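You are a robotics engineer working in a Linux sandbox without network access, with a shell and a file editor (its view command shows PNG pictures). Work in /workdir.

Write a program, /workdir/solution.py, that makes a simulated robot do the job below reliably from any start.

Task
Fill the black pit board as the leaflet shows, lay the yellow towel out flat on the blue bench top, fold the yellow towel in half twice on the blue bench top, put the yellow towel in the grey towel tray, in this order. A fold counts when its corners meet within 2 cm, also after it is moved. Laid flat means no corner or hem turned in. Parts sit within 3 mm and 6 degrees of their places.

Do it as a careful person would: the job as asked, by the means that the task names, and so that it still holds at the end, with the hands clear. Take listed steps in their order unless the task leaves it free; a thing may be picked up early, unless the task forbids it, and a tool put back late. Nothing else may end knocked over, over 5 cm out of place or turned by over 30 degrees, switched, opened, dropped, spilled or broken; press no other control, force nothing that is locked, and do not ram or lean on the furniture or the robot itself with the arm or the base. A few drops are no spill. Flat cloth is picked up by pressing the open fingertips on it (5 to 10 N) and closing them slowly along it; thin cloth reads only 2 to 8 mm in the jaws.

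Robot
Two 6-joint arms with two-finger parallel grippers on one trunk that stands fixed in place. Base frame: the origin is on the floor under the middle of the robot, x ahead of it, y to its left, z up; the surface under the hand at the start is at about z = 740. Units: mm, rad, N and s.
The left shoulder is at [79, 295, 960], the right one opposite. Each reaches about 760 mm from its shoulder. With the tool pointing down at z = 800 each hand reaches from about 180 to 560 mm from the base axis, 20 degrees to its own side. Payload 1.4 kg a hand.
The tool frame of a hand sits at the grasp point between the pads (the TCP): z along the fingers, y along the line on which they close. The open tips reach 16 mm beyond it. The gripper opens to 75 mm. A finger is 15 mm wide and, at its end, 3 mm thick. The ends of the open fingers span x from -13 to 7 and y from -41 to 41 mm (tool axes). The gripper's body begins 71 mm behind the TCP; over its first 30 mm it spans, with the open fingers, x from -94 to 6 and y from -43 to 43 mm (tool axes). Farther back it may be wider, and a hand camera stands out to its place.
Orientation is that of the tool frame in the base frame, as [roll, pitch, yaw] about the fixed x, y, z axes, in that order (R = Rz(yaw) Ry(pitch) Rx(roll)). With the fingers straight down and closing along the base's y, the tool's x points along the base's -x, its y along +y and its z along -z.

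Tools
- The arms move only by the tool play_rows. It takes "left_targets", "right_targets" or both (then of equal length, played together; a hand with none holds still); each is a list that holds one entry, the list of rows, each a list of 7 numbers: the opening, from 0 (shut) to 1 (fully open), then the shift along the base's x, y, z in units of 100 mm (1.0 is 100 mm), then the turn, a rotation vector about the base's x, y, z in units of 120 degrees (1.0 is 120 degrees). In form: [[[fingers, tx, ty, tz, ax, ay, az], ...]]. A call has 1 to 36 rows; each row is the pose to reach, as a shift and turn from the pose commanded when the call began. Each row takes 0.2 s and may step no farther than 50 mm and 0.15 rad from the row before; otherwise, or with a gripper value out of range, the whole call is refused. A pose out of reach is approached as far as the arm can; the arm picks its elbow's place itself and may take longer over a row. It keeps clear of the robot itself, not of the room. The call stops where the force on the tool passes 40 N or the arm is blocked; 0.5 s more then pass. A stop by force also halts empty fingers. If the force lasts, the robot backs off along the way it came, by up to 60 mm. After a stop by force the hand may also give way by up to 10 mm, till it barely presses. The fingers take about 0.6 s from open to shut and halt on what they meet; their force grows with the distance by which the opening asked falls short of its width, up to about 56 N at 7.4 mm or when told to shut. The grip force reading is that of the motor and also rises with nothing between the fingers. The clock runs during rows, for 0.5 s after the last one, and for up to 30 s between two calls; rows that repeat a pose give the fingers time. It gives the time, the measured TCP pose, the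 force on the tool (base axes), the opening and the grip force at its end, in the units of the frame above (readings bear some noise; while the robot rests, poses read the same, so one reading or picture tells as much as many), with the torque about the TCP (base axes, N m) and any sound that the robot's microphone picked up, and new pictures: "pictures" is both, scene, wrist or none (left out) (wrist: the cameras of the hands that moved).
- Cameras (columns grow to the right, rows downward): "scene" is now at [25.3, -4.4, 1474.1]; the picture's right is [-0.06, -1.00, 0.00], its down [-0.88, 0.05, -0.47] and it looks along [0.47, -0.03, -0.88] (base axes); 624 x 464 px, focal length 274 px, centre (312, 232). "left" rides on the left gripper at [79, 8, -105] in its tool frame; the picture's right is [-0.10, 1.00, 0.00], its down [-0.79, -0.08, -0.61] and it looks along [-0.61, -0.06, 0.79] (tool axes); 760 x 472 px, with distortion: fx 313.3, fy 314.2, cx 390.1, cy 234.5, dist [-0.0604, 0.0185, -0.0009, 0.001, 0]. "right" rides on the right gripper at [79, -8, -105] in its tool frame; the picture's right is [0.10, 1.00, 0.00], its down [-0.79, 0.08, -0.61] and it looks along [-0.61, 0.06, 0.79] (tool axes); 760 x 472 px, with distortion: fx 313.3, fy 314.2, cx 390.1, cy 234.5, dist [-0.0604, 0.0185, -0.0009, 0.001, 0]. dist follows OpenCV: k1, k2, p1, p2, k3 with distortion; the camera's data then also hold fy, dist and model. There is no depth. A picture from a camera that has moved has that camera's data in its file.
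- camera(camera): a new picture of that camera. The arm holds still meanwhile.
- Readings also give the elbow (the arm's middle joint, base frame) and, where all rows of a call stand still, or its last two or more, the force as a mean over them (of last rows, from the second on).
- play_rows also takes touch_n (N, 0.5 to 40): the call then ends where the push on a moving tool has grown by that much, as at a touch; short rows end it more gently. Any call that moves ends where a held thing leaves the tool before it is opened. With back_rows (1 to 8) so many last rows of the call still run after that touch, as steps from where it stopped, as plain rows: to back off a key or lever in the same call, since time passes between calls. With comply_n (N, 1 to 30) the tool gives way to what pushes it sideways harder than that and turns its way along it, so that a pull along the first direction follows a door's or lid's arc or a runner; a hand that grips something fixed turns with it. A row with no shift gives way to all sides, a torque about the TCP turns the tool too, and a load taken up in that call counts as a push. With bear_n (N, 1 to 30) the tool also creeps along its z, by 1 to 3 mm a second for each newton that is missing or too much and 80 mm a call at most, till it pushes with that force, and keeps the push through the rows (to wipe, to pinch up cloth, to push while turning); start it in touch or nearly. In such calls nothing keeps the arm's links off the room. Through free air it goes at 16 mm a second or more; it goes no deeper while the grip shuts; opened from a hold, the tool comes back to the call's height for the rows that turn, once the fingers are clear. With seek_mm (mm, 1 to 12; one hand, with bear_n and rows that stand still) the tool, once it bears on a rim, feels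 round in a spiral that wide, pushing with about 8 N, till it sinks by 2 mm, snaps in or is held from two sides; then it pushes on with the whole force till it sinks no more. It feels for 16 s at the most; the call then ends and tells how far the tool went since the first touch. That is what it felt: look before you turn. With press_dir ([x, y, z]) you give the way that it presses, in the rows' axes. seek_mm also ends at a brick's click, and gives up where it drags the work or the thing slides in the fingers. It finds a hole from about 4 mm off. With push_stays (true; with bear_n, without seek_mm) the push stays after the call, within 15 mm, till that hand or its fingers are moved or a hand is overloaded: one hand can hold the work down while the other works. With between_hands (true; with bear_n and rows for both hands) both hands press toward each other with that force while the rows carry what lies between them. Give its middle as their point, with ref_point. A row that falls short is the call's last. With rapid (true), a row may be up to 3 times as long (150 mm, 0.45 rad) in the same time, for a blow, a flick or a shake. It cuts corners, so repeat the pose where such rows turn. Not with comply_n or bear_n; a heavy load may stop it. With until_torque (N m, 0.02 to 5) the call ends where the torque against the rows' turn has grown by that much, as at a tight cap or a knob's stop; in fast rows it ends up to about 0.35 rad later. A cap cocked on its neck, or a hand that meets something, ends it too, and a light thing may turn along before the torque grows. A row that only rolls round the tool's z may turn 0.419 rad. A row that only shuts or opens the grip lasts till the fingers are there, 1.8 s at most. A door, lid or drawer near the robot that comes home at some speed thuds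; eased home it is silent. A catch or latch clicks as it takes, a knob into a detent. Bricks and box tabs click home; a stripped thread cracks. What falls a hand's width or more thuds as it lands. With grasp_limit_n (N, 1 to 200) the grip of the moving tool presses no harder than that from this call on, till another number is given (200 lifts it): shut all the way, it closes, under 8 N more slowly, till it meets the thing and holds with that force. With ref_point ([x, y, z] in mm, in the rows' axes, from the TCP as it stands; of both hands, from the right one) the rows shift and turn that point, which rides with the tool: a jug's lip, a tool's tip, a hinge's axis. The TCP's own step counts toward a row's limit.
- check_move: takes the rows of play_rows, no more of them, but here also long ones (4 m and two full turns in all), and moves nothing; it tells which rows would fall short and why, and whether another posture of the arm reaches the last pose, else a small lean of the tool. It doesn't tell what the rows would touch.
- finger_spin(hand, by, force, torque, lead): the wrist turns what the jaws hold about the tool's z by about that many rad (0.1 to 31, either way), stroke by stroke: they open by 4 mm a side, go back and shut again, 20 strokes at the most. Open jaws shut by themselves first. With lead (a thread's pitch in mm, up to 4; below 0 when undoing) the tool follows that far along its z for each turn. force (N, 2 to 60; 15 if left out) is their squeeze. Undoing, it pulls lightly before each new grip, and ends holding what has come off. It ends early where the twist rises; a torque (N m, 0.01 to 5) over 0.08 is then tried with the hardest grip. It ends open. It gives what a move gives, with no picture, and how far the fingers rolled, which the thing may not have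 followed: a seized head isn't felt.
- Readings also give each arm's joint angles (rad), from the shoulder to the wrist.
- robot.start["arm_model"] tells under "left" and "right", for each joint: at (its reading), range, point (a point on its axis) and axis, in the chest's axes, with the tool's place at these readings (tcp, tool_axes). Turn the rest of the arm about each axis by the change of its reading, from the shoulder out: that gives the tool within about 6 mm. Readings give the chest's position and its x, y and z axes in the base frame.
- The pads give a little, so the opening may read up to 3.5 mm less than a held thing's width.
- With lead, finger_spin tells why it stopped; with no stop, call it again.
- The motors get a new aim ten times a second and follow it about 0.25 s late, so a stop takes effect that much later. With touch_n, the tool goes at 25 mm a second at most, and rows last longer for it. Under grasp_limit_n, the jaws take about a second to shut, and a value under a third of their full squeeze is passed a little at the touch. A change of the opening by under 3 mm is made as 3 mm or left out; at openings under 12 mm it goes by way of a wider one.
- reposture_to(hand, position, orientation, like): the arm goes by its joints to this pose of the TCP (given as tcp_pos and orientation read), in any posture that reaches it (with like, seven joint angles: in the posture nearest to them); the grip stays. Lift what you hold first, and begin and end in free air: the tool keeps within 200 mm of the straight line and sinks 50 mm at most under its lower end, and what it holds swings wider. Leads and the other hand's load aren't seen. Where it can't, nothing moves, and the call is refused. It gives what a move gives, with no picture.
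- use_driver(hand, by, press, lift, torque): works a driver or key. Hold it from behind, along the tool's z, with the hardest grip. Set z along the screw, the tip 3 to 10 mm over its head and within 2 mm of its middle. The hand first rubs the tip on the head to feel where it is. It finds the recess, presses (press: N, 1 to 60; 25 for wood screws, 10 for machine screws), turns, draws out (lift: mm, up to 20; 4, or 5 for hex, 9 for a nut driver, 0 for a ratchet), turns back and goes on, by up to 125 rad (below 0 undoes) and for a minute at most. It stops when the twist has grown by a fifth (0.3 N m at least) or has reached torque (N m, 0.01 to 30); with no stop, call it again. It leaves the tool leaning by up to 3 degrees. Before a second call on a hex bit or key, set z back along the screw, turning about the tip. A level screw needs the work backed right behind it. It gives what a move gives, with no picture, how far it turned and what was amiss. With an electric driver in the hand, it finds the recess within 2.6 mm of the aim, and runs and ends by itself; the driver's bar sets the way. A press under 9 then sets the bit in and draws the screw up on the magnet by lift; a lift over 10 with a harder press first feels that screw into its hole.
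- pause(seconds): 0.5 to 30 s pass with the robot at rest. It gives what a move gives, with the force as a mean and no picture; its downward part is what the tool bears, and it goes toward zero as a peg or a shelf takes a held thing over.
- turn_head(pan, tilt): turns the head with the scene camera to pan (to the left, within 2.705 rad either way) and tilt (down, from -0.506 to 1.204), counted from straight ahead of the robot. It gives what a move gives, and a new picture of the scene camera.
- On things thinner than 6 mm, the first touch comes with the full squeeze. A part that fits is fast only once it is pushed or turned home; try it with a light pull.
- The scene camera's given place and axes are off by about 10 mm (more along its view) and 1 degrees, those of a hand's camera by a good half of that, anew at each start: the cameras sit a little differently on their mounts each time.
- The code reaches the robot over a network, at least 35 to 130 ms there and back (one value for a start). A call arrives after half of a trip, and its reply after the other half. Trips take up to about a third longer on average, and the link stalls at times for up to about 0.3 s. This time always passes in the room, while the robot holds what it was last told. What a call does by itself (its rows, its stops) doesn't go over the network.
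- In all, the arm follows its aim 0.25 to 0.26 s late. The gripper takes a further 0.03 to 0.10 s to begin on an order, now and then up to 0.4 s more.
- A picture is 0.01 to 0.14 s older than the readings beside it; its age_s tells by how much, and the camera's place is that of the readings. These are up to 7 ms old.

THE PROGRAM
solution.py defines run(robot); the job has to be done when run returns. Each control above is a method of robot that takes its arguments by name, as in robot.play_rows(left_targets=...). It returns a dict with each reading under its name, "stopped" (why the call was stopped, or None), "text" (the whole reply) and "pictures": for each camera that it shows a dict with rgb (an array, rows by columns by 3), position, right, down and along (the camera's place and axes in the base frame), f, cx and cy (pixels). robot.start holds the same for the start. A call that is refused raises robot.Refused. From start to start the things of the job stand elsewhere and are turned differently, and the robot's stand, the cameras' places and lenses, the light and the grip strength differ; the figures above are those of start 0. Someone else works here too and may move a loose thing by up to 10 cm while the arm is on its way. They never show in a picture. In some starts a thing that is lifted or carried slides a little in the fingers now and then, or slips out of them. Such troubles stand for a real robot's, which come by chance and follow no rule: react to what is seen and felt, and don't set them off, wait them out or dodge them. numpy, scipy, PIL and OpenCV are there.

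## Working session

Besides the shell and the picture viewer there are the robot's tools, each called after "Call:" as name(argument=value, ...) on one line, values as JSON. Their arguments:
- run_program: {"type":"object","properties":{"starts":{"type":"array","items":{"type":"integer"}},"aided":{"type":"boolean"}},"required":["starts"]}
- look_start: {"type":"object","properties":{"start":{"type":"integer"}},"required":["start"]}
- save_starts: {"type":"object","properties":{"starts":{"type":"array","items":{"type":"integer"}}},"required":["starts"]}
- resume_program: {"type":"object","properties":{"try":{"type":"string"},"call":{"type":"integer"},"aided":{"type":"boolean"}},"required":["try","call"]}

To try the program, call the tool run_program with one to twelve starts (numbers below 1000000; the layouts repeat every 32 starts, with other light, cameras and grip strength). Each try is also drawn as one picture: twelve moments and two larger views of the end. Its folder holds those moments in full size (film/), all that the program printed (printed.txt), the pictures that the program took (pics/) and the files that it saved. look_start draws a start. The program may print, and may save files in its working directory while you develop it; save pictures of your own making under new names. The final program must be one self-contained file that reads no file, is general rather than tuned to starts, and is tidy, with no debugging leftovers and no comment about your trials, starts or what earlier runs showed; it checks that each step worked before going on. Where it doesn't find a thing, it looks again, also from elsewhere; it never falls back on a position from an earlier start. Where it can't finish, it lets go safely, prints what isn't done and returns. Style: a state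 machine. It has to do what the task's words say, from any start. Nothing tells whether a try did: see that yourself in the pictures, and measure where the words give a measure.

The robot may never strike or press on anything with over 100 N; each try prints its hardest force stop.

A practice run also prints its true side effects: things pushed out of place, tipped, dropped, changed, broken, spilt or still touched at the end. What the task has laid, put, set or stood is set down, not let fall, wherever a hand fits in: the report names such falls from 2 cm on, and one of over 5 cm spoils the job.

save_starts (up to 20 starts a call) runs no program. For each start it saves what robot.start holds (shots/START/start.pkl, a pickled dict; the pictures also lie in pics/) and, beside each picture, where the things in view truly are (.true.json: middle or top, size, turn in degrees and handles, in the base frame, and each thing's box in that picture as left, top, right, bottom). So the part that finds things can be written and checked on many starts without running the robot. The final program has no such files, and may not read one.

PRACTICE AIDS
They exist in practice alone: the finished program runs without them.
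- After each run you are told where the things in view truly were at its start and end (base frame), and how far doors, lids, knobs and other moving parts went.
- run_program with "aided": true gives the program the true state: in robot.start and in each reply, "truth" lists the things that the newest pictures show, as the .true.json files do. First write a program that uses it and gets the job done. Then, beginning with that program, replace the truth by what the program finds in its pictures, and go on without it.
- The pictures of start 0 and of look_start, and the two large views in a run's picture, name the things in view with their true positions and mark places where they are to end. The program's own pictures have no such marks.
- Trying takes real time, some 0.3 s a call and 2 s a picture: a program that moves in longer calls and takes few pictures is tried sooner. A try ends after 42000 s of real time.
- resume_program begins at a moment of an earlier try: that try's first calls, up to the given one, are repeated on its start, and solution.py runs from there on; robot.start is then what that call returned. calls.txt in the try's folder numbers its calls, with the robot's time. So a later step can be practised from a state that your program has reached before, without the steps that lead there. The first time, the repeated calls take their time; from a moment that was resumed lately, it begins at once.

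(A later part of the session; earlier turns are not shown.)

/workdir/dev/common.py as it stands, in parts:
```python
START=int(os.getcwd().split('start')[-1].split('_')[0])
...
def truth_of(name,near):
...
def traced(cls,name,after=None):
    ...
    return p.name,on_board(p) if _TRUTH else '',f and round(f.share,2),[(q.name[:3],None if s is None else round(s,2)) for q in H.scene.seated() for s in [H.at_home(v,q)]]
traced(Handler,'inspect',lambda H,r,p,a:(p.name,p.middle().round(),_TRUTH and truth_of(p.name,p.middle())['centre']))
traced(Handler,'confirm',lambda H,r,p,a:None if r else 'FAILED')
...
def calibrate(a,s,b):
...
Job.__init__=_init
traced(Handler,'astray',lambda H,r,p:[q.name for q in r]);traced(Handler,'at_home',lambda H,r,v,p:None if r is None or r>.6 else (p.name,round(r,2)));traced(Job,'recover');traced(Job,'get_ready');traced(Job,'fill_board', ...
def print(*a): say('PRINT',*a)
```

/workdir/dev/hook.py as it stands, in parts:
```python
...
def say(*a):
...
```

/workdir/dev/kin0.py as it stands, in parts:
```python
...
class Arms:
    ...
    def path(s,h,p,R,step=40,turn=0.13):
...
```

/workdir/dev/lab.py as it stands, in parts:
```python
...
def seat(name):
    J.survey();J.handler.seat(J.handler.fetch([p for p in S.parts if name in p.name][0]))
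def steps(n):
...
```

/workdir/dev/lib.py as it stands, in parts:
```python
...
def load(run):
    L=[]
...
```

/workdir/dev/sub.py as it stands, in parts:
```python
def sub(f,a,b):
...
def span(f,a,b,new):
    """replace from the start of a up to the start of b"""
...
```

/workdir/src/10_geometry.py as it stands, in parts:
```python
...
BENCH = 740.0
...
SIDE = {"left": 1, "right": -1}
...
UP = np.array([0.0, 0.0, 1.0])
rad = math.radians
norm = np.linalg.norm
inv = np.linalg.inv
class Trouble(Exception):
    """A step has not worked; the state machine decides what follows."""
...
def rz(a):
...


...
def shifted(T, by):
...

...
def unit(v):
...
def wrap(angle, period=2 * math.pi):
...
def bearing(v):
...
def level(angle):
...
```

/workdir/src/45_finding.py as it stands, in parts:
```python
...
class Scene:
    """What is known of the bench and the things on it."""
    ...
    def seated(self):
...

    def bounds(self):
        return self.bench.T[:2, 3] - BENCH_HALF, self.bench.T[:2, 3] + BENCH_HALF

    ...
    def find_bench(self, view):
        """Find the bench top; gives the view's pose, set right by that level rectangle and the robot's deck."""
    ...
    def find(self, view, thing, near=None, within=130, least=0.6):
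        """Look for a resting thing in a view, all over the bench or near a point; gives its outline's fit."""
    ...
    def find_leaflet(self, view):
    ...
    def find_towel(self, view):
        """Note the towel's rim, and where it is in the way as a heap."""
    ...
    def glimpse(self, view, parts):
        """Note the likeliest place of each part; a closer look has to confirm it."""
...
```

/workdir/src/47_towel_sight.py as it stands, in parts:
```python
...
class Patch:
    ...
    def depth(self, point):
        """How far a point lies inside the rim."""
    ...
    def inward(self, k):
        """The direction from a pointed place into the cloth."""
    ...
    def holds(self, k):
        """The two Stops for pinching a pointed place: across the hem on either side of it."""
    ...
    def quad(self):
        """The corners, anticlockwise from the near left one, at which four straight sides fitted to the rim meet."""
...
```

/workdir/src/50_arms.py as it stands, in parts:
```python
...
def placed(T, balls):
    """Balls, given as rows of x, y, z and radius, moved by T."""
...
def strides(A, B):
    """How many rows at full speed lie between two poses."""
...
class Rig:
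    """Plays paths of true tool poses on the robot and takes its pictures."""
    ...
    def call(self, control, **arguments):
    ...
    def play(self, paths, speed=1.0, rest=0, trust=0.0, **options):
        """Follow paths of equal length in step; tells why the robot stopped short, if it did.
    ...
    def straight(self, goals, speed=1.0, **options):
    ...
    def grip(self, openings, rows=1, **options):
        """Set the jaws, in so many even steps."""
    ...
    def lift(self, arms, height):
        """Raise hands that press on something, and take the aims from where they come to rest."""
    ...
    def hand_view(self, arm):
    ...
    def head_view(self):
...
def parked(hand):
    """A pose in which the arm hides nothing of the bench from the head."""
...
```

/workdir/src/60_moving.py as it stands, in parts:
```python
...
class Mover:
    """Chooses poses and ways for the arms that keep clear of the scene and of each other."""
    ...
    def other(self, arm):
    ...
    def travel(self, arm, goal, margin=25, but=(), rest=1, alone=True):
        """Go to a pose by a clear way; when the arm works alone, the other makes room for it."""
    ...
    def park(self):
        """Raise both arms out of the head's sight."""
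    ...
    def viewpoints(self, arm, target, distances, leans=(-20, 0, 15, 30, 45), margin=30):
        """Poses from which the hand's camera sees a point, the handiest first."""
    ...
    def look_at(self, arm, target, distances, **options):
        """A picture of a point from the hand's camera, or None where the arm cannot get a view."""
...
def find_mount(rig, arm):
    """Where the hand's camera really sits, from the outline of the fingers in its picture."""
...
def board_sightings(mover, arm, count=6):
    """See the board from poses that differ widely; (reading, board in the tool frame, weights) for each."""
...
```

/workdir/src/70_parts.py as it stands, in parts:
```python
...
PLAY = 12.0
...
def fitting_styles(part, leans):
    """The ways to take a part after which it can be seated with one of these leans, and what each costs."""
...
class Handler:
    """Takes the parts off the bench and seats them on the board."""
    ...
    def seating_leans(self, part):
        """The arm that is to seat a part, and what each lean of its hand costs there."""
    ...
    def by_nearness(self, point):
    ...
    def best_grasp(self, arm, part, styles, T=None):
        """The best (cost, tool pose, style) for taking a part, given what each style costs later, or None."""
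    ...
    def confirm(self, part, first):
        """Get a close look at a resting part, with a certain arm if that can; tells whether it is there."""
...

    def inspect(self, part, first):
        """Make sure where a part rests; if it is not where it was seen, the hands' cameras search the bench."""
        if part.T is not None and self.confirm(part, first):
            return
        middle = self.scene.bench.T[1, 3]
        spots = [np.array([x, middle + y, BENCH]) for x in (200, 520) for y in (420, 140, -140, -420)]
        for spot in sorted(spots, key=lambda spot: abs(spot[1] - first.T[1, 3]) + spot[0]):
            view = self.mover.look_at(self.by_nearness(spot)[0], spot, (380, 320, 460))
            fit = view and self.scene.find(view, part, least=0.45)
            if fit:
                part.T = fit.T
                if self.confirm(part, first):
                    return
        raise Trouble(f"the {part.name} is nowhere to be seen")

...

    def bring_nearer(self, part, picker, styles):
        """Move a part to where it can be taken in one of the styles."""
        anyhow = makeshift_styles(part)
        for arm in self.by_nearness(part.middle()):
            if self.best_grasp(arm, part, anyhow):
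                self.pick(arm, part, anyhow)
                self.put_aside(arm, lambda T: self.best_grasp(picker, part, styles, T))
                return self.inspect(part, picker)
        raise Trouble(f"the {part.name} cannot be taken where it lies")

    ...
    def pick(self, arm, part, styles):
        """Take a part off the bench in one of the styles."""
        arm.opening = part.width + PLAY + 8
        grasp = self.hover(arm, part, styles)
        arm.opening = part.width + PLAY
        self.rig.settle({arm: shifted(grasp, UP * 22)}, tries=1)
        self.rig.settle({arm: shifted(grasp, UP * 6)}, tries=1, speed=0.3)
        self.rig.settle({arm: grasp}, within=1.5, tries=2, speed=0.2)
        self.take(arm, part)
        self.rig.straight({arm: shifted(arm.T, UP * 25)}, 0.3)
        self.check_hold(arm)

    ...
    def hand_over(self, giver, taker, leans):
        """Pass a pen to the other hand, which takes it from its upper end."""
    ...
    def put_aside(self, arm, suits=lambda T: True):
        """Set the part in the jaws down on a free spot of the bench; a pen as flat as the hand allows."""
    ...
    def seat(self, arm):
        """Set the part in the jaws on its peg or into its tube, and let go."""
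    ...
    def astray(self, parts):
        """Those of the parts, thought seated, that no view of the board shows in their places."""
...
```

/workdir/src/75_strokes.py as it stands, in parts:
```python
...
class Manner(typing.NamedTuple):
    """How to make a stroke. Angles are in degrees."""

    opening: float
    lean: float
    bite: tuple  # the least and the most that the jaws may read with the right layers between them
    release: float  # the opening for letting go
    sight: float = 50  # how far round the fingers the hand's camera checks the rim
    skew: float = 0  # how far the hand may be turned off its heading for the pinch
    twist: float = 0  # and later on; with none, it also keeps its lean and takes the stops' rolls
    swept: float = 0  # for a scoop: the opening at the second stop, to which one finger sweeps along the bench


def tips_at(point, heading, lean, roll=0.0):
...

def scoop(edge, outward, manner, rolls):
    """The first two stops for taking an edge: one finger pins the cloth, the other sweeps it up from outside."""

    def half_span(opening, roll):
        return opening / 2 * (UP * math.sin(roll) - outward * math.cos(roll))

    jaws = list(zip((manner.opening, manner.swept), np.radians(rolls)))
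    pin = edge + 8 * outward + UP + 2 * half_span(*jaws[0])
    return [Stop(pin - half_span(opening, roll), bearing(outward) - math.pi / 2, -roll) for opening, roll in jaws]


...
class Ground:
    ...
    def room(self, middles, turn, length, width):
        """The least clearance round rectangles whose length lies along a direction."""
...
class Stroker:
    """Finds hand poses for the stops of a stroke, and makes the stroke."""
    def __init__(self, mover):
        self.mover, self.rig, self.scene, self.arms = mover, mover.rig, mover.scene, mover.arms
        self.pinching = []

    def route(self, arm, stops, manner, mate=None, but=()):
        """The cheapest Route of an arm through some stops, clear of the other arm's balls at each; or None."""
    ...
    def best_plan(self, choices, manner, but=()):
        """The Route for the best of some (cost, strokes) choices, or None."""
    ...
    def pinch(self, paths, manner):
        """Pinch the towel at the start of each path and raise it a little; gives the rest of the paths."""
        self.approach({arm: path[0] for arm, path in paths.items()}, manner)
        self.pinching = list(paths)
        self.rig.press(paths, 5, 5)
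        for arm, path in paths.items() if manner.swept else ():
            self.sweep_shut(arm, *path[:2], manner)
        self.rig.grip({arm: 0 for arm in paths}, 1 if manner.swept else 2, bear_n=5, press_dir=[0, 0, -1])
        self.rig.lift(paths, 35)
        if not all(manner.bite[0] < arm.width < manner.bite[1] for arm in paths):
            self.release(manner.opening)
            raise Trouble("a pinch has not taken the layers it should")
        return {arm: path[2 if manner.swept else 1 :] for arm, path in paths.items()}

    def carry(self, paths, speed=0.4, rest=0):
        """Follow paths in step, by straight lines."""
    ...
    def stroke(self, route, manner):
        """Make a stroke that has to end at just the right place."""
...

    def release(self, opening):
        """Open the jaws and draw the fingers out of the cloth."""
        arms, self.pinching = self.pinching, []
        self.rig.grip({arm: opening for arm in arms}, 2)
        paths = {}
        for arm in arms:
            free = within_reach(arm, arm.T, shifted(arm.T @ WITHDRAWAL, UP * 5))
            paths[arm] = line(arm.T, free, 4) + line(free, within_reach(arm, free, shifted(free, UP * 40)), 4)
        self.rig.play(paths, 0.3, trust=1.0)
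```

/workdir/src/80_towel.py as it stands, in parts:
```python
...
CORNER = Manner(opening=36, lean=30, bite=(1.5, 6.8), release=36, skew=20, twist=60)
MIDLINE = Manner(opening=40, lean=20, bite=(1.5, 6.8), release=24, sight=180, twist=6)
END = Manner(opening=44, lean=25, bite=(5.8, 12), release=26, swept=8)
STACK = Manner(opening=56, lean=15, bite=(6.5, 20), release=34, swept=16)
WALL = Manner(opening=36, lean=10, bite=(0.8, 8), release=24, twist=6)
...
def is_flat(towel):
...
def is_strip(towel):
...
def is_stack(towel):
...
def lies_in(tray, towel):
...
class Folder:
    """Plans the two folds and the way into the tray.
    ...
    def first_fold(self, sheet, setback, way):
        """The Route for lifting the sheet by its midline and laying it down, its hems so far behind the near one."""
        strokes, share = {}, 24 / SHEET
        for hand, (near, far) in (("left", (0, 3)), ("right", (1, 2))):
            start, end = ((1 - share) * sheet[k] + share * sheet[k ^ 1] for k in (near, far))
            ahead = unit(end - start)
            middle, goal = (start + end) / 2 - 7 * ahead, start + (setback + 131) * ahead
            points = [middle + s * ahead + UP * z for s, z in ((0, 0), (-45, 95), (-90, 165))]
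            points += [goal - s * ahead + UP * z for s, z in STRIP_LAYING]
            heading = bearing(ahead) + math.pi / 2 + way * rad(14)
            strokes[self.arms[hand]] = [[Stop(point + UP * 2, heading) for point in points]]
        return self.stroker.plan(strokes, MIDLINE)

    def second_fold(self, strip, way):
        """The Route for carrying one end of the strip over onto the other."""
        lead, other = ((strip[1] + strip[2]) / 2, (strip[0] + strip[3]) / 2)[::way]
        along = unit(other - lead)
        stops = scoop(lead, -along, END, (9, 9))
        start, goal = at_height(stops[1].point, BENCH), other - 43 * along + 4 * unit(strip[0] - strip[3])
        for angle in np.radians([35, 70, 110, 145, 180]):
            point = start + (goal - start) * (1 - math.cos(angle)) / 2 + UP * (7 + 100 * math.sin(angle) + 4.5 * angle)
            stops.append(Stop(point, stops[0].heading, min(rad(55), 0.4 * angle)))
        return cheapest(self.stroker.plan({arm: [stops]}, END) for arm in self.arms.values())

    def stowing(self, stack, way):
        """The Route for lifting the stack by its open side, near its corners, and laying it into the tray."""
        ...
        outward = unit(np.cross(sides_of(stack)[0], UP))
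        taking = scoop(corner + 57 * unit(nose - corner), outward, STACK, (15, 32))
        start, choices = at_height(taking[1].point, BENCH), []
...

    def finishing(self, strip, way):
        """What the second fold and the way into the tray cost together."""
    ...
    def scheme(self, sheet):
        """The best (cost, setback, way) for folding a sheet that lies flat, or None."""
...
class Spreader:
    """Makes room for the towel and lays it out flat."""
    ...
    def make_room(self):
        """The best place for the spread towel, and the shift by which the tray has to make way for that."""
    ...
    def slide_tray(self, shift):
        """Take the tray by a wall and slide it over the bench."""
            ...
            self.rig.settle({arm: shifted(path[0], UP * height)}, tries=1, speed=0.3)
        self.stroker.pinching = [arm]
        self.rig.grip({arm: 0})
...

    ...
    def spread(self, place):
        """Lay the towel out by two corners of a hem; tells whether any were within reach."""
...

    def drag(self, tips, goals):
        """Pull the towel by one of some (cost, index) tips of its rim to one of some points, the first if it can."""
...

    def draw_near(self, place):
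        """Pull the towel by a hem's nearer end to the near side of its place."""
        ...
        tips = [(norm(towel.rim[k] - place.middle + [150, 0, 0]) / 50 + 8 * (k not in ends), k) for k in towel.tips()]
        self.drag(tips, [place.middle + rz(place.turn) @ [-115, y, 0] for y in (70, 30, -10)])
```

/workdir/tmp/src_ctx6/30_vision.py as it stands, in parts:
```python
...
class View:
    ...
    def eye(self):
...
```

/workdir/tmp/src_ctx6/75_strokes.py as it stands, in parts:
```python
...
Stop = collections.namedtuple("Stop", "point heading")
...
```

```bash
cd /workdir; cat > src/90_job.py <<'E'
# ---------------------------------------------------------------- the job as a state machine

SETBACKS_ALLOWED = 16
LAYINGS_ALLOWED = 14
UNCOVERINGS_ALLOWED = 5
MISHAPS = (Trouble, ArithmeticError, LookupError, ValueError, cv2.error)


class Job:
    """Each state does one step and gives the state that follows; the next one begins by checking that step."""

    def __init__(self, robot):
        self.rig, self.scene = Rig(robot), Scene()
        self.mover = Mover(self.rig, self.scene)
        self.handler, self.stroker = Handler(self.mover), Stroker(self.mover)
        self.folder = Folder(self.stroker)
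        self.spreader = Spreader(self.folder)
        self.arms = self.rig.arms
        self.stage = self.get_ready
        self.setbacks = self.uncoverings = self.layings = self.folds = 0
        self.part = self.tray_home = self.way = None
        self.stowed = False

    def run(self):
        state = self.stage
        while state:
            try:
                state = state()
            except MISHAPS as mishap:
                print(f"Setback: {mishap}.")
                self.setbacks += 1
                state = self.recover if self.setbacks <= SETBACKS_ALLOWED else self.give_up

    def must_find(self, view, thing):
        fit = self.scene.find(view, thing, least=0.5)
        if not fit:
            raise Trouble(f"the {thing.name} is not to be seen")
        return fit.T

    def survey(self):
        """Look at all things from the head."""
        self.mover.park()
        scene, view = self.scene, self.rig.head_view()
        if scene.board.T is None:
            scene.board.T = self.must_find(view, scene.board)
        else:
            seen = scene.find(view, scene.board, scene.board.spot()[0], least=0.5)
            if seen and norm(seen.T[:2, 3] - scene.board.T[:2, 3]) > 10:
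                scene.board.T = seen.T
        scene.find_leaflet(view)
        scene.find_towel(view)
        scene.tray.T = self.must_find(view, scene.tray)
        scene.glimpse(view, [part for part in scene.parts if part.seat is None])

    def align_head(self):
        """Correct the head camera's pose by the bench top and the robot's deck."""
        self.rig.head_error = np.eye(4)
        view = self.rig.head_view()
        self.rig.head_error = inv(view.T) @ self.scene.find_bench(view)

    def get_ready(self):
        self.mover.park()
        self.rig.call("turn_head", pan=0.04 * self.setbacks * (-1) ** self.setbacks, tilt=1.05)
        for arm in self.arms.values():
            find_mount(self.rig, arm)
        self.scene.board.T = None
        self.align_head()
        self.survey()
        return self.calibrate_arms

    def calibrate_arms(self):
        for hand in ("right", "left"):
            arm = self.arms[hand]
            calibrate(arm, board_sightings(self.mover, arm), self.scene.board)
            self.mover.travel(arm, parked(hand), rest=0)
        self.stage = self.find_part
        return self.stage

    def find_part(self):
        self.part = next((part for part in self.scene.parts if part.seat is None), None)
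        if not self.part:
            return self.check_board
        found = self.handler.locate(self.part, self.handler.picker(self.part))
        if (not found or self.scene.covers(self.part)) and self.uncoverings < UNCOVERINGS_ALLOWED:
            return self.uncover_part
        return self.seat_part if found else self.give_up

    def uncover_part(self):
        self.uncoverings += 1
        self.spreader.uncover(self.part, self.uncoverings)
        self.survey()
        return self.find_part

    def seat_part(self):
        self.handler.seat(self.handler.fetch(self.part))
        return self.find_part

    def check_board(self):
        for part in self.handler.astray(self.scene.seated()):
            part.seat = part.T = None
        if len(self.scene.seated()) < len(self.scene.parts):
            self.stage = self.find_part
            raise Trouble("a part is not in its place")
        self.stage = self.finish if self.stowed else self.see_towel
        return self.stage

    def see_towel(self):
        """Check the last step by the towel's shape, and choose the next."""
        self.survey()
        towel = self.scene.towel
        if not towel:
            raise Trouble("the towel is not to be seen")
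        if self.folds == 2 and is_stack(towel):
            return self.put_tray_back if lies_in(self.scene.tray, towel) else self.stow
        if self.folds == 1 and is_strip(towel):
            return self.fold_again
        self.folds = 0
        return self.fold if is_flat(towel) and self.folder.scheme(towel.quad()) else self.lay_out

    def lay_out(self):
        self.layings += 1
        if self.layings > LAYINGS_ALLOWED:
            return self.give_up
        place, shift = self.spreader.make_room()
        if shift.any():
            self.tray_home = self.scene.tray.spot()[0] if self.tray_home is None else self.tray_home
            self.spreader.slide_tray(shift)
        elif not self.spreader.spread(place):
            self.spreader.draw_near(place)
        return self.see_towel

    def fold(self):
        sheet = self.scene.towel.quad()
        _, setback, self.way = self.folder.scheme(sheet)
        self.stroker.stroke(self.folder.first_fold(sheet, setback, self.way), MIDLINE)
        self.folds = 1
        return self.see_towel

    def fold_again(self):
        strip = self.scene.towel.quad()
        costs = {way: self.folder.finishing(strip, way) + 2 * (way != self.way) for way in (1, -1)}
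        self.way = min(costs, key=costs.get)
        self.folds = 1 if costs[self.way] < math.inf else 0
        self.stroker.stroke(self.folds and self.folder.second_fold(strip, self.way), END)
        self.folds = 2
        return self.see_towel

    def stow(self):
        route = self.folder.stowing(self.scene.towel.quad(), self.way)
        self.folds = 2 if route else 0
        self.stroker.stroke(route, STACK)
        return self.see_towel

    def put_tray_back(self):
        shift = np.zeros(3) if self.tray_home is None else self.tray_home - self.scene.tray.spot()[0]
        if norm(shift) > 20:
            self.spreader.slide_tray(shift)
            return self.see_towel
        self.stowed = True
        return self.check_board

    def finish(self):
        self.mover.park()
        print("The board is filled, and the folded towel lies in the tray.")

    def recover(self):
        """Put down what the hands hold, look at everything anew and take up the stage again."""
        self.free_hands()
        if self.stage not in (self.get_ready, self.see_towel):
            self.survey()
        return self.stage

    def free_hands(self):
        self.stroker.set_down()
        for arm in self.arms.values():
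            if arm.held and arm.width < arm.held.width - 5:
                arm.held = None
        holding = [arm for arm in self.arms.values() if arm.held]
        if len(holding) == 2:
            self.rig.grip({holding[0]: holding[0].held.width + 2 * PLAY}, grasp_limit_n=200)
            holding.pop(0).held = None
        for arm in holding:
            self.handler.put_aside(arm)
        self.rig.grip({arm: 50 for arm in self.arms.values()}, grasp_limit_n=200)

    def give_up(self):
        """Let go safely and tell what is left."""
        for step in (self.free_hands, self.mover.park):
            try:
                step()
            except MISHAPS as mishap:
                print(f"Could not get clear: {mishap}.")
        undone = [f"the {part.name} is not on the board" for part in self.scene.parts if part.seat is None]
        undone += ["the towel is not folded twice"] * (self.folds < 2)
        undone += ["the towel is not in the tray, or the tray is not back in its place"] * (not self.stowed)
        print(f"Not done: {'; '.join(undone or ['the last check'])}.")


def run(robot):
    Job(robot).run()
E
python - <<'E'
exec(open('dev/sub.py').read())
P='src/70_parts.py'
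span(P,'    def inspect(self, part, first):','    def bring_nearer','''    def locate(self, part, first):
        """Tells whether a part rests where it was seen or, failing that, anywhere else on the bench."""
        if part.T is not None and self.confirm(part, first):
            return True
        middle = self.scene.bench.T[1, 3]
        spots = [np.array([x, middle + y, BENCH]) for x in (200, 520) for y in (420, 140, -140, -420)]
        for spot in sorted(spots, key=lambda spot: abs(spot[1] - first.T[1, 3]) + spot[0]):
            view = self.mover.look_at(self.by_nearness(spot)[0], spot, (380, 320, 460))
            fit = view and self.scene.find(view, part, least=0.45)
            if fit:
                part.T = fit.T
                if self.confirm(part, first):
                    return True
        return False

    def inspect(self, part, first):
        if not self.locate(part, first):
            raise Trouble(f"the {part.name} is nowhere to be seen")

    def picker(self, part):
        """The arm that is to take a part off the bench; a pen changes hands before it is seated."""
        seater = self.seating_leans(part)[0]
        return self.mover.other(seater) if isinstance(part, Pen) else seater

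    def fetch(self, part):
        """Get a part that has been located into the hand that is to seat it; gives that arm."""
        (seater, leans), picker = self.seating_leans(part), self.picker(part)
        styles = fitting_styles(part, leans)
        if not self.best_grasp(picker, part, styles):
            self.bring_nearer(part, picker, styles)
        self.pick(picker, part, styles)
        if picker is not seater:
            self.hand_over(picker, seater, leans)
        return seater

''')
sub(P,'''        self.rig.straight({arm: shifted(arm.T, UP * 25)}, 0.3)
''','''        self.rig.lift([arm], 25)
''')
sub('src/45_finding.py','''    def bounds(self):''','''    def covers(self, part):
        """Whether the towel lies on a part or against it."""
        return self.towel and any(self.towel.depth(ball) > -ball[3] - 2 for ball in placed(part.T, part.balls))

    def bounds(self):''')
S='src/75_strokes.py'
sub(S,'''        self.pinching = []

    def route''','''        self.pinching = {}

    def route''')
sub(S,'self.pinching = list(paths)','self.pinching = paths')
sub(S,'''        arms, self.pinching = self.pinching, []
''','''        arms, self.pinching = self.pinching, {}
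''')
sub(S,'''    def release(self, opening):''','''    def set_down(self):
        """End a stroke that went wrong: at its end if the cloth has slipped, else back where it began."""
        if self.pinching:
            passed = max(np.argmin([strides(arm.T, T) for T in path]) for arm, path in self.pinching.items())
            way = 1 if any(arm.width < 1.5 for arm in self.pinching) else -1
            paths = {arm: [shifted(T, UP * 10) for T in path[passed::way]] for arm, path in self.pinching.items()}
            try:
                self.rig.play(paths, 0.4, trust=1.0)
            finally:
                self.release(40)

    def release(self, opening):''')
T='src/80_towel.py'
sub(T,'self.stroker.pinching = [arm]','self.stroker.pinching = route.paths')
sub(T,'''            middle, goal = (start + end) / 2 - 7 * ahead, start + (setback + 131) * ahead
''','''            middle, goal = (start + end) / 2 - (11 + 2 * way * SIDE[hand]) * ahead, start + (setback + 131) * ahead
''')
sub(T,'''            heading = bearing(ahead) + math.pi / 2 + way * rad(14)
            strokes[self.arms[hand]] = [[Stop(point + UP * 2, heading) for point in points]]
''','''            strokes[self.arms[hand]] = [[Stop(point + UP * 2, bearing(ahead) + math.pi / 2) for point in points]]
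''')
sub(T,'''MIDLINE = Manner''','''RIM = CORNER._replace(bite=(1.5, 11))
MIDLINE = Manner''')
span(T,'    def drag(self, tips, goals):','    def draw_near','''    def drag(self, pulls):
        """Pull the towel in the best of some ways, each given as (cost, index on the rim, point to pull it to)."""
        towel, choices = self.scene.towel, []
        for cost, k, goal in pulls:
            strokes, pull = [], unit(goal - towel.rim[k])
            swing = np.clip(wrap(bearing(-pull) - bearing(towel.inward(k))), -1, 1) * (towel.depth(goal) < 0)
            for hold in towel.holds(k):
                points = [hold.point + UP * 45, (hold.point + goal) / 2 + UP * 55, goal - 35 * pull + UP * 22, goal + UP * 14]
                strokes.append([hold] + [Stop(p, hold.heading + s * swing) for p, s in zip(points, (0, 0.6, 1, 1))])
            choices += [(cost, {arm: strokes}) for arm in self.arms.values()]
        route = self.stroker.best_plan(choices, RIM)
        if not route:
            raise Trouble("the towel is out of reach")
        self.stroker.carry(self.stroker.pinch(route.paths, RIM), 0.5)
        self.stroker.release(RIM.release)

    def uncover(self, part, attempt):
        """Turn the towel's rim back from a part; if the part has not been seen, from each side in turn."""
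        towel = self.scene.towel
        if not towel:
            raise Trouble(f"the {part.name} is nowhere to be seen")
        spot = towel.middle + 150 * level(attempt * rad(170)) if part.T is None else part.spot()[0]
        aside = 70 * unit(towel.middle - spot) + UP * 22
        distances = norm(towel.rim - spot, axis=1)
        self.drag([(distances[k] / 12, k, towel.rim[k] + aside) for k in np.argsort(distances)[:80:4]])

''')
sub(T,'''        self.drag(tips, [place.middle + rz(place.turn) @ [-115, y, 0] for y in (70, 30, -10)])''','''        goals = [((70 - y) / 80, place.middle + rz(place.turn) @ [-115, y, 0]) for y in (70, 30, -10)]
        self.drag([(cost + surcharge, k, goal) for (cost, k), (surcharge, goal) in itertools.product(tips, goals)])''')
sub('dev/common.py',"traced(Handler,'inspect',lambda H,r,p,a:(p.name,p.middle().round(),_TRUTH and truth_of(p.name,p.middle())['centre']))","traced(Handler,'locate',lambda H,r,p,a:(p.name,r and p.middle().round(),r and _TRUTH and (truth_of(p.name,p.middle()) or {}).get('centre')))")
sub('dev/common.py',";traced(Job,'fill_board',lambda J,r:None)",";traced(Job,'seat_part',lambda J,r:None);traced(Job,'uncover_part')")
sub('dev/common.py',"def print(*a): say('PRINT',*a)","""def print(*a):
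    import sys,builtins
    e=sys.exc_info()[1];say('PRINT',*a,traceback.format_exc()[-600:] if e and not isinstance(e,Trouble) else '');builtins.print(*a)""")
sub('dev/lab.py',"J.survey();J.handler.seat(J.handler.fetch([p for p in S.parts if name in p.name][0]))","J.survey();p=[p for p in S.parts if name in p.name][0];J.handler.inspect(p,J.handler.picker(p));J.handler.seat(J.handler.fetch(p))")
E
cat dev/fake.py | cut -c1-200; dev/build.sh dev/hook.py dev/common.py dev/towel_log.py; time python dev/mock.py 17 2>&1 | tail -5; cut -c1-150 tmp/mock_start17/log.txt | grep -v 'sight\|lower' | tail -30
```

```text
"""offline planning world from the truth of a layout"""
import re
exec(open('/workdir/dev/lib.py').read())
def layout(s):
    T={}
    for f in sorted(glob.glob(f'/workdir/shots/{s}/pics/*.true.json')):
        for t in json.load(open(f))['things']: T[(t['name'],tuple(np.round(np.array(t.get('centre',[0]))/30)))]=t
    for run in glob.glob(f'/workdir/runs/007_start{s}'):
        for c,k,r,st in load(os.path.basename(run)):
            for t in r.get('truth',[]): T[(t['name'],tuple(np.round(np.array(t.get('centre',[0]))/30)))]=t
    return list(T.values())
class FakeRobot:
    Refused=ValueError
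    def __init__(s,n): s.start=pickle.load(open(f'/workdir/shots/{n}/start.pkl','rb'))
def put(arm,T): arm.read=arm.aim=arm.reading_at(T);arm.angles=angles_for(arm.hand,arm.read)
def world(n):
    rig=Rig(FakeRobot(n));S=Scene();M=Mover(rig,S);names={'socket':'wheel nut socket','valve tool':'green valve tool','paint marker':'orange paint marker','pressure tester':'tyre pressure tester'}
    L=layout(n);S.bench.T=pose([570,[t for t in L if "board" in t["name"]][0]["centre"][1]-260,740]);S.truth={t['name']:t for t in L}
    for t in L:
        nm=t['name']
        if nm=='blue bench top': S.bench.T=pose(t['top'])
        if nm=='black pit board': S.board.T=S.board.at(t['centre'],rad(t['yaw']))
        if nm=='grey towel tray': S.tray.T=S.tray.at(t['centre'],rad(t['yaw']))
        if nm=='leaflet': S.leaflet.T=S.leaflet.at(t['centre'],rad(t['yaw']+90))
        if nm=='yellow towel':
            c=np.array(t['corners']+t['own_corners']);m=at_height(c.mean(0),740);foot=(c-m)*[1,1,0]
            S.heap=Thing('towel',[Solid(np.vstack([foot,.5*foot+[0,0,65]]))]);S.heap.T=pose(m)
        for p in S.parts:
            if names.get(p.name,p.name)==nm and p.T is None and not any(q.T is not None and norm(q.middle()-t['centre'])<20 for q in S.parts):
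                p.T=p.at(t['centre'],rad(t['yaw']+(90 if isinstance(p,Pen) else 0)));break
    if S.leaflet.T is None:
        far=apply(S.board.T,[[i*118,j*74,0] for i in(-1,1) for j in(-1,1)])[:,0].max();S.leaflet.T=S.leaflet.at([far+130,S.board.T[1,3]],0)
    for h,a in rig.arms.items(): put(a,aside(h))
    return M
Setback: a pinch has not taken the layers it should.
Setback: a pinch has not taken the layers it should.
Setback: a pinch has not taken the layers it should.
Not done: the towel is not folded twice; the towel is not in the tray, or the tray is not back in its place.
sim time 650 pictures 115 [np.float64(1.5), np.float64(1.4), np.float64(1.5), np.float64(1.5), np.float64(1.7), np.float64(1.0), np.float64(1.1), np.float64(1.9)]
 118 534.5 #393 >lay_out area 0.311 sides [137 288 173 190] flaw 42 q01 [[354,-30],[349,-167]]
 122 534.5 #393 make_room (array([ 395., -150.]), np.float64(0.0), array([  0., -90.]))
 122 543.0 #398 letgo [('r', array([ 387, -372,   11]), np.float64(0.0))] 
 122 546.4 #400 slide_tray [  0. -90.   0.]
 123 550.7 #402 >lay_out area 0.311 sides [137 288 173 190] flaw 42 q01 [[354,-30],[349,-167]]
 126 550.7 #402 make_room (array([ 395., -150.]), np.float64(0.0), array([  0., -90.]))
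 126 559.2 #407 letgo [('r', array([ 387, -372,   11]), np.float64(0.0))] 
 126 562.6 #409 slide_tray [  0. -90.   0.]
 127 566.9 #411 >lay_out area 0.311 sides [137 288 173 190] flaw 42 q01 [[354,-30],[349,-167]]
 131 566.9 #411 make_room (array([ 395., -150.]), np.float64(0.0), array([  0., -90.]))
 131 575.4 #416 letgo [('r', array([ 387, -372,   11]), np.float64(0.0))] 
 131 578.8 #418 slide_tray [  0. -90.   0.]
 132 583.1 #420 >lay_out area 0.311 sides [137 288 173 190] flaw 42 q01 [[354,-30],[349,-167]]
 135 583.1 #420 make_room (array([ 395., -150.]), np.float64(0.0), array([  0., -90.]))
 135 591.6 #425 letgo [('r', array([ 387, -372,   11]), np.float64(0.0))] 
 135 595.0 #427 slide_tray [  0. -90.   0.]
 136 599.3 #429 >lay_out area 0.311 sides [137 288 173 190] flaw 42 q01 [[354,-30],[349,-167]]
 139 599.3 #429 make_room (array([ 395., -150.]), np.float64(0.0), array([  0., -90.]))
 139 607.8 #434 letgo [('r', array([ 387, -372,   11]), np.float64(0.0))] 
 139 611.2 #436 slide_tray [  0. -90.   0.]
 140 615.5 #438 >lay_out area 0.311 sides [137 288 173 190] flaw 42 q01 [[354,-30],[349,-167]]
 144 615.5 #438 make_room (array([ 395., -150.]), np.float64(0.0), array([  0., -90.]))
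 144 624.0 #443 letgo [('r', array([ 387, -372,   11]), np.float64(0.0))] 
 144 627.4 #445 slide_tray [  0. -90.   0.]
 145 631.7 #447 >lay_out area 0.311 sides [137 288 173 190] flaw 42 q01 [[354,-30],[349,-167]]
 148 631.7 #447 make_room (array([ 395., -150.]), np.float64(0.0), array([  0., -90.]))
 148 640.2 #452 letgo [('r', array([ 387, -372,   11]), np.float64(0.0))] 
 148 643.6 #454 slide_tray [  0. -90.   0.]
 149 647.9 #456 >lay_out area 0.311 sides [137 288 173 190] flaw 42 q01 [[354,-30],[349,-167]]
 149 649.7 #458 PRINT Not done: the towel is not folded twice; the towel is not in the tray, or the tray is not back in its place. 
real	2m29.527s
user	3m8.752s
sys	0m3.934s
```

```bash
cd /workdir; cat dev/tips.py; python dev/tips.py 034_start1 right 58 68; python - <<'E'
exec(open('dev/lib.py').read())
L=load('034_start1')
im=L[72][2]['pictures']['right']['rgb'][::-1,::-1,::-1]
m=(im[...,2].astype(int)-im[...,0]>70);y,x=np.where(m);c=im[max(0,y.min()-10):y.max()+20,max(0,x.min()-20):x.max()+20]
f=cv2.imread(sorted(glob.glob('runs/034_start1/film/*'))[-1]);print(sorted(os.listdir('runs/034_start1/film'))[-3:],f.shape)
sheet([c],'tmp/a.png',1,900,700)
E
```

```text
"""tips.py RUN hand lo hi : fingertip centre, style, aim and corners after each call"""
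exec(open('/workdir/dev/lib.py').read())
run,h,lo,hi=sys.argv[1],sys.argv[2],int(sys.argv[3]),int(sys.argv[4]);L=load(run)
def sty(T):
    b=bearing(np.cross(T[:3,1],UP));return '%.0f/%.1f/%.1f'%(math.degrees(b),math.degrees(math.asin(T[:3,2]@unit(np.cross(T[:3,1],UP)))),math.degrees(math.asin(T[2,1])))
for n in range(lo,hi+1):
    c,k,r,st=L[n-1];T=st[h]['T'];t=[x for x in r.get('truth',[]) if x['name']=='yellow towel']
    print(n,c[:4],len(k.get(h+'_targets',[[]])[0]),k.get('bear_n',''),(apply(T,[0,0,16.2])-[0,0,740]).round(1),sty(T),'w',st[h]['width'],r.get(h+'_ft_force'),(np.array(t[0]['own_corners'])-[0,0,740]).astype(int).tolist() if t else '')
58 came 0  [333.9 148.7  58. ] 91/15.5/-14.9 w 56.3 None [[324, 185, 3], [310, 186, 7], [320, 194, 17], [328, 179, 24]]
59 play 2  [333.8 149.5  30.4] 91/15.2/-14.8 w 56.3 [1.0, 0.7, 0.2] [[324, 185, 3], [310, 186, 7], [320, 194, 17], [328, 179, 24]]
60 play 1  [333.2 148.   21.8] 91/14.9/-15.4 w 56.3 [0.2, -0.3, -0.3] [[324, 185, 3], [310, 186, 7], [320, 194, 17], [328, 179, 24]]
61 play 5 5 [332.7 148.1  11.2] 91/14.7/-15.4 w 56.4 [-0.9, -0.3, 3.0] [[324, 185, 3], [310, 186, 7], [320, 194, 18], [329, 179, 25]]
62 play 7 5 [355.8 155.8  11.6] 91/16.1/-33.4 w 14.4 [-0.2, 2.1, 3.1] [[345, 184, 6], [329, 181, 5], [332, 197, 31], [342, 182, 39]]
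63 play 1 5 [359.4 157.1  13.4] 90/16.6/-34.4 w 7.9 [0.0, -1.9, 5.4] [[343, 181, 8], [332, 182, 11], [335, 199, 35], [343, 184, 41]]
64 play 2  [352.2 147.7  22.5] 92/14.0/-32.4 w 7.8 [0.0, 1.6, -0.4] [[333, 168, 11], [326, 173, 17], [329, 190, 42], [337, 175, 47]]
65 play 36  [ 615.7 -209.3  138.7] 91/15.0/-36.2 w 7.7 [2.2, 0.3, -0.1] [[593, -187, 130], [590, -185, 135], [593, -168, 161], [598, -184, 166]]
66 play 9  [ 524.6 -209.7   33.7] 91/15.4/-37.4 w 7.7 [-0.3, -0.5, 0.7] [[505, -187, 18], [500, -185, 30], [502, -168, 56], [508, -184, 61]]
67 play 1  [ 524.3 -210.6   28.7] 91/14.9/-37.9 w 7.7 [-1.2, -0.8, 0.1] [[505, -186, 15], [500, -185, 25], [502, -168, 50], [508, -184, 56]]
68 play 2  [ 524.2 -210.4   28.9] 90/15.3/-38.0 w 33.8 [-0.3, -0.4, -0.1] [[503, -186, 7], [492, -188, 9], [492, -164, 32], [499, -176, 47]]
['09_327s.png', '10_337s.png', '11_343s.png'] (400, 640, 3)
```

View /workdir/tmp/a.png

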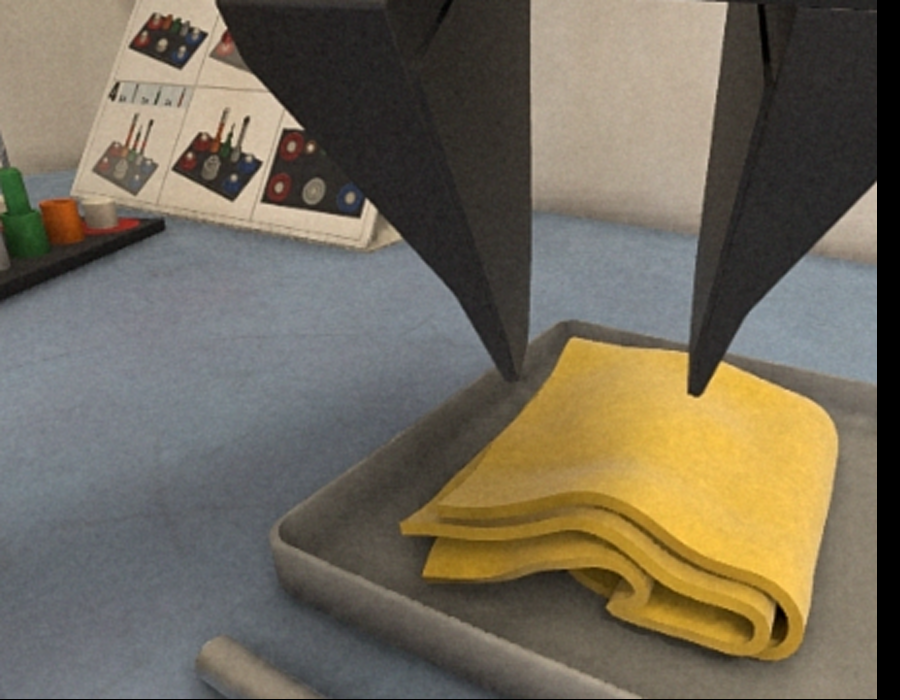

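```bash
cd /workdir
python - <<'E'
exec(open('dev/sub.py').read())
S='src/75_strokes.py';T='src/80_towel.py'
sub(S,'''    swept: float = 0  # for a scoop: the opening at the second stop, to which one finger sweeps along the bench
''','''    swept: float = 0  # for a scoop: the opening at the second stop, to which one finger sweeps along the bench
    rolls: tuple = ()  # and the hand's roll at these two stops
''')
sub(S,'def scoop(edge, outward, manner, rolls):','def scoop(edge, outward, manner):')
sub(S,'np.radians(rolls)','np.radians(manner.rolls)')
sub(T,'scoop(lead, -along, END, (9, 9))','scoop(lead, -along, END)');sub(T,'swept=8)','swept=8, rolls=(9, 9))')
sub(T,'outward, STACK, (15, 32))','outward, STACK)');sub(T,'swept=16)','swept=16, rolls=(15, 32))')
E
cat > dev/short.py <<'E'
LAYINGS_ALLOWED,SETBACKS_ALLOWED=5,8
if START%2: STACK=STACK._replace(opening=50,swept=22,rolls=(20,45))
_st=Job.stow
def _stow(J):
    _st(J);J.see_towel();a=J.handler.by_nearness(J.scene.towel.middle)[0];room=J.mover.room(a)
    for T in J.mover.viewpoints(a,J.scene.towel.middle-[40,0,0],(200,260,330),leans=(30,45,60)):
        if room(T)>25: J.mover.travel(a,T);J.rig.hand_view(a);break
    J.LAST=True;return J.put_tray_back
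_stow.__name__='stow';Job.stow=_stow
_lo=Job.lay_out
def _lay(J): return None if getattr(J,'LAST',0) else _lo(J)
_lay.__name__='lay_out';Job.lay_out=_lay
E
dev/build.sh dev/hook.py dev/common.py dev/towel_log.py dev/short.py; python tmp/plan.py 3 8 17 22
```

```text
3 2s [365  70] 0  111 1 |1: 0.3 |2: 0.3 l(0,35,9)(0,35,-55) |3: 1.7 r(90,25,-15)(106,25,-38) |s 5.6
8 4s [395 -50] 0  74 -1 |1: 0.3 |2: 0.3 r(0,35,-9)(0,35,55) |3: 1.2 r(90,15,-15)(94,15,-38) |s 6.4
17 4s [ 395 -160] 0 [  0 -90] 74 -1 |1: 0.4 |2: 0.2 r(0,25,-9)(0,25,55) |3: 1.0 r(-90,15,15)(-101,15,38) |s 3.6
22 2s [395 -30] 0 [  0 -90] 37 -1 |1: 0.3 |2: 1.5 r(0,25,-9)(0,25,55) |3: 1.8 r(90,-15,-15)(83,-15,-38) |s 4.1
```

Call:
run_program(starts=[259,264,273,278], aided=true)

```text
start 259: the program ran to its end; ended at 492 s after 350 calls; force stops 0; side effects: none; picture: runs/035_start259/film.png
truly, at the start (base frame, mm): black pit board middle [537.0, 357.0, 763.0], turned -106.0 degrees; red wheel nut middle [245.0, 510.0, 750.0], turned 98.0 degrees; red wheel nut middle [339.0, 53.0, 750.0], turned 170.0 degrees; blue wheel nut middle [271.0, 302.0, 750.0], turned 84.0 degrees; blue wheel nut middle [386.0, 391.0, 750.0], turned 13.0 degrees; wheel nut socket middle [358.0, 225.0, 761.0], turned 152.0 degrees; orange paint marker middle [288.0, -264.0, 747.0], turned 16.0 degrees; green valve tool middle [244.0, 49.0, 746.0], turned -174.0 degrees; tyre pressure tester middle [352.0, -159.0, 747.0], turned -9.0 degrees; yellow towel middle [501.0, 45.0, 757.0], its own corners [[478.0, 90.0, 743.0], [395.0, 43.0, 743.0], [625.0, -65.0, 743.0], [523.0, 160.0, 745.0]], 46% lying open; blue bench top top [548.0, 80.0, 740.0], turned -90.0 degrees; tray top [554.0, -218.0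, 744.0], turned -59.0 degrees; grey towel tray middle [554.0, -218.0, 752.0], turned -59.0 degrees
truly, at the end (base frame, mm): black pit board middle [537.0, 357.0, 763.0], turned -106.0 degrees; red wheel nut middle [523.0, 449.0, 764.0], turned 134.0 degrees; red wheel nut middle [599.0, 427.0, 764.0], turned -47.0 degrees; blue wheel nut middle [475.0, 288.0, 764.0], turned -167.0 degrees; blue wheel nut middle [552.0, 266.0, 764.0], turned -46.0 degrees; wheel nut socket middle [500.0, 367.0, 775.0], turned 163.0 degrees; orange paint marker middle [590.0, 382.0, 817.0], turned 94.0 degrees; green valve tool middle [577.0, 346.0, 800.0], turned -16.0 degrees; tyre pressure tester middle [569.0, 308.0, 818.0], turned 71.0 degrees; yellow towel middle [491.0, 44.0, 754.0], its own corners [[440.0, 102.0, 745.0], [382.0, 27.0, 747.0], [623.0, -65.0, 743.0], [544.0, 180.0, 744.0]], 50% lying open; blue bench top top [548.0, 80.0, 740.0], turned -90.0 degrees; tray top [554.0, -218.0, 744.0], turned -59.0 degrees
Setback: a pinch has not taken the layers it should.
Setback: a pinch has not taken the layers it should.
Setback: a pinch has not taken the layers it should.
Setback: a pinch has not taken the layers it should.
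Setback: a pinch has not taken the layers it should.
Not done: the towel is not folded twice; the towel is not in the tray, or the tray is not back in its place.

start 264: the program ran to its end; ended at 595 s after 399 calls; force stops 0; side effects: none; picture: runs/035_start264/film.png
truly, at the start (base frame, mm): black pit board middle [454.0, 257.0, 763.0], turned -113.0 degrees; red wheel nut middle [276.0, 284.0, 750.0], turned -40.0 degrees; red wheel nut middle [290.0, 40.0, 750.0], turned 23.0 degrees; blue wheel nut middle [318.0, 451.0, 750.0], turned 175.0 degrees; blue wheel nut middle [256.0, 128.0, 750.0], turned -159.0 degrees; orange paint marker middle [242.0, -317.0, 747.0], turned 0.0 degrees; green valve tool middle [314.0, -148.0, 746.0], turned -179.0 degrees; tyre pressure tester middle [328.0, -318.0, 747.0], turned -24.0 degrees; yellow towel middle [475.0, -71.0, 760.0], its own corners [[452.0, -8.0, 743.0], [362.0, -72.0, 743.0], [611.0, -159.0, 743.0], [481.0, 30.0, 761.0]], 35% lying open; blue bench top top [548.0, -20.0, 740.0], turned -90.0 degrees; tray top [555.0, -339.0, 744.0], turned -71.0 degrees; grey towel tray middle [555.0, -339.0, 752.0], turned -71.0 degrees
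truly, at the end (base frame, mm): black pit board middle [454.0, 257.0, 763.0], turned -113.0 degrees; red wheel nut middle [523.0, 318.0, 764.0], turned 66.0 degrees; red wheel nut middle [450.0, 349.0, 764.0], turned 66.0 degrees; blue wheel nut middle [457.0, 163.0, 764.0], turned -173.0 degrees; blue wheel nut middle [384.0, 195.0, 764.0], turned -174.0 degrees; wheel nut socket middle [418.0, 272.0, 775.0], turned 67.0 degrees; orange paint marker middle [509.0, 275.0, 817.0], turned 71.0 degrees; green valve tool middle [492.0, 241.0, 800.0], turned 141.0 degrees; tyre pressure tester middle [471.0, 208.0, 792.0], turned 53.0 degrees; yellow towel middle [475.0, -71.0, 760.0], its own corners [[452.0, -8.0, 743.0], [362.0, -72.0, 743.0], [611.0, -159.0, 743.0], [481.0, 30.0, 761.0]], 35% lying open; tray top [555.0, -339.0, 744.0], turned -71.0 degrees
Setback: a part is not in its place.
Setback: the pressure tester cannot be taken where it lies.
Setback: the pressure tester cannot be taken where it lies.
Setback: the pressure tester cannot be taken where it lies.
Setback: the pressure tester cannot be taken where it lies.
Setback: the pressure tester cannot be taken where it lies.
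Setback: the pressure tester cannot be taken where it lies.
Setback: the pressure tester cannot be taken where it lies.
Setback: the pressure tester cannot be taken where it lies.
Not done: the pressure tester is not on the board; the towel is not folded twice; the towel is not in the tray, or the tray is not back in its place.

start 273: the program ran to its end; ended at 492 s after 363 calls; force stops 0; side effects: none; picture: runs/035_start273/film.png
truly, at the start (base frame, mm): black pit board middle [507.0, 109.0, 763.0], turned 3.0 degrees; red wheel nut middle [326.0, 238.0, 750.0], turned 133.0 degrees; red wheel nut middle [328.0, 12.0, 750.0], turned -68.0 degrees; blue wheel nut middle [334.0, -112.0, 750.0], turned -51.0 degrees; blue wheel nut middle [395.0, 375.0, 750.0], turned 125.0 degrees; wheel nut socket middle [561.0, 280.0, 761.0], turned -158.0 degrees; orange paint marker middle [281.0, -423.0, 747.0], turned -1.0 degrees; green valve tool middle [228.0, -272.0, 746.0], turned 172.0 degrees; tyre pressure tester middle [324.0, -363.0, 747.0], turned -6.0 degrees; yellow towel middle [465.0, -149.0, 758.0], its own corners [[336.0, -80.0, 743.0], [371.0, -189.0, 744.0], [610.0, -219.0, 743.0], [485.0, -59.0, 752.0]], 35% lying open; blue bench top top [548.0, -120.0, 740.0], turned -90.0 degrees; tray top [505.0, -390.0, 744.0], turned -101.0 degrees; grey towel tray middle [505.0, -390.0, 752.0], turned -101.0 degrees
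truly, at the end (base frame, mm): black pit board middle [507.0, 109.0, 763.0], turned 3.0 degrees; red wheel nut middle [425.0, 64.0, 764.0], turned -177.0 degrees; red wheel nut middle [421.0, 144.0, 764.0], turned 3.0 degrees; blue wheel nut middle [589.0, 153.0, 767.0], turned -62.0 degrees; wheel nut socket middle [307.0, -1.0, 761.0], turned 0.0 degrees; orange paint marker middle [281.0, -423.0, 747.0], turned -1.0 degrees; green valve tool middle [228.0, -272.0, 746.0], turned 172.0 degrees; tyre pressure tester middle [324.0, -363.0, 747.0], turned -6.0 degrees; yellow towel middle [561.0, 6.0, 759.0], its own corners [[614.0, 184.0, 762.0], [420.0, 48.0, 793.0], [541.0, -197.0, 743.0], [650.0, 35.0, 745.0]], 62% lying open; blue bench top top [548.0, -120.0, 740.0], turned -90.0 degrees; tray top [505.0, -390.0, 744.0], turned -101.0 degrees
Setback: the socket did not go home.
Setback: the socket cannot be seated as it is held.
Setback: the socket did not go home.
Setback: the place of the socket is out of reach.
Setback: the place of the socket is out of reach.
Setback: the place of the socket is out of reach.
Setback: the place of the socket is out of reach.
Setback: the place of the socket is out of reach.
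Setback: the place of the socket is out of reach.
Not done: the socket is not on the board; the valve tool is not on the board; the paint marker is not on the board; the pressure tester is not on the board; the towel is not folded twice; the towel is not in the tray, or the tray is not back in its place.

start 278: the program ran to its end; ended at 283 s after 190 calls; force stops 0; side effects: none; picture: runs/035_start278/film.png
truly, at the start (base frame, mm): black pit board middle [486.0, 289.0, 763.0], turned -72.0 degrees; red wheel nut middle [248.0, 324.0, 750.0], turned -5.0 degrees; red wheel nut middle [263.0, 144.0, 750.0], turned 29.0 degrees; blue wheel nut middle [330.0, 517.0, 750.0], turned 136.0 degrees; blue wheel nut middle [292.0, 441.0, 750.0], turned 108.0 degrees; wheel nut socket middle [329.0, 277.0, 761.0], turned -147.0 degrees; orange paint marker middle [246.0, -290.0, 747.0], turned -3.0 degrees; green valve tool middle [261.0, -1.0, 746.0], turned 149.0 degrees; tyre pressure tester middle [312.0, -246.0, 747.0], turned 2.0 degrees; yellow towel middle [514.0, 31.0, 757.0], its own corners [[468.0, 102.0, 743.0], [399.0, 10.0, 743.0], [643.0, -78.0, 743.0], [512.0, 151.0, 747.0]], 42% lying open; blue bench top top [548.0, 30.0, 740.0], turned -90.0 degrees; grey towel tray middle [471.0, -247.0, 752.0], turned -97.0 degrees
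truly, at the end (base frame, mm): 
Setback: the arm was stopped on its way.
Setback: the arm was stopped on its way.
Setback: the blue wheel nut is not in the jaws.
Setback: the blue wheel nut is not in the jaws.
Setback: the blue wheel nut is not in the jaws.
Setback: the blue wheel nut is not in the jaws.
Setback: the blue wheel nut is not in the jaws.
Setback: the blue wheel nut is not in the jaws.
Setback: the blue wheel nut is not in the jaws.
Not done: the blue wheel nut is not on the board; the blue wheel nut is not on the board; the socket is not on the board; the valve tool is not on the board; the paint marker is not on the board; the pressure tester is not on the board; the towel is not folded twice; the towel is not in the tray, or the tray is not back in its place.
```

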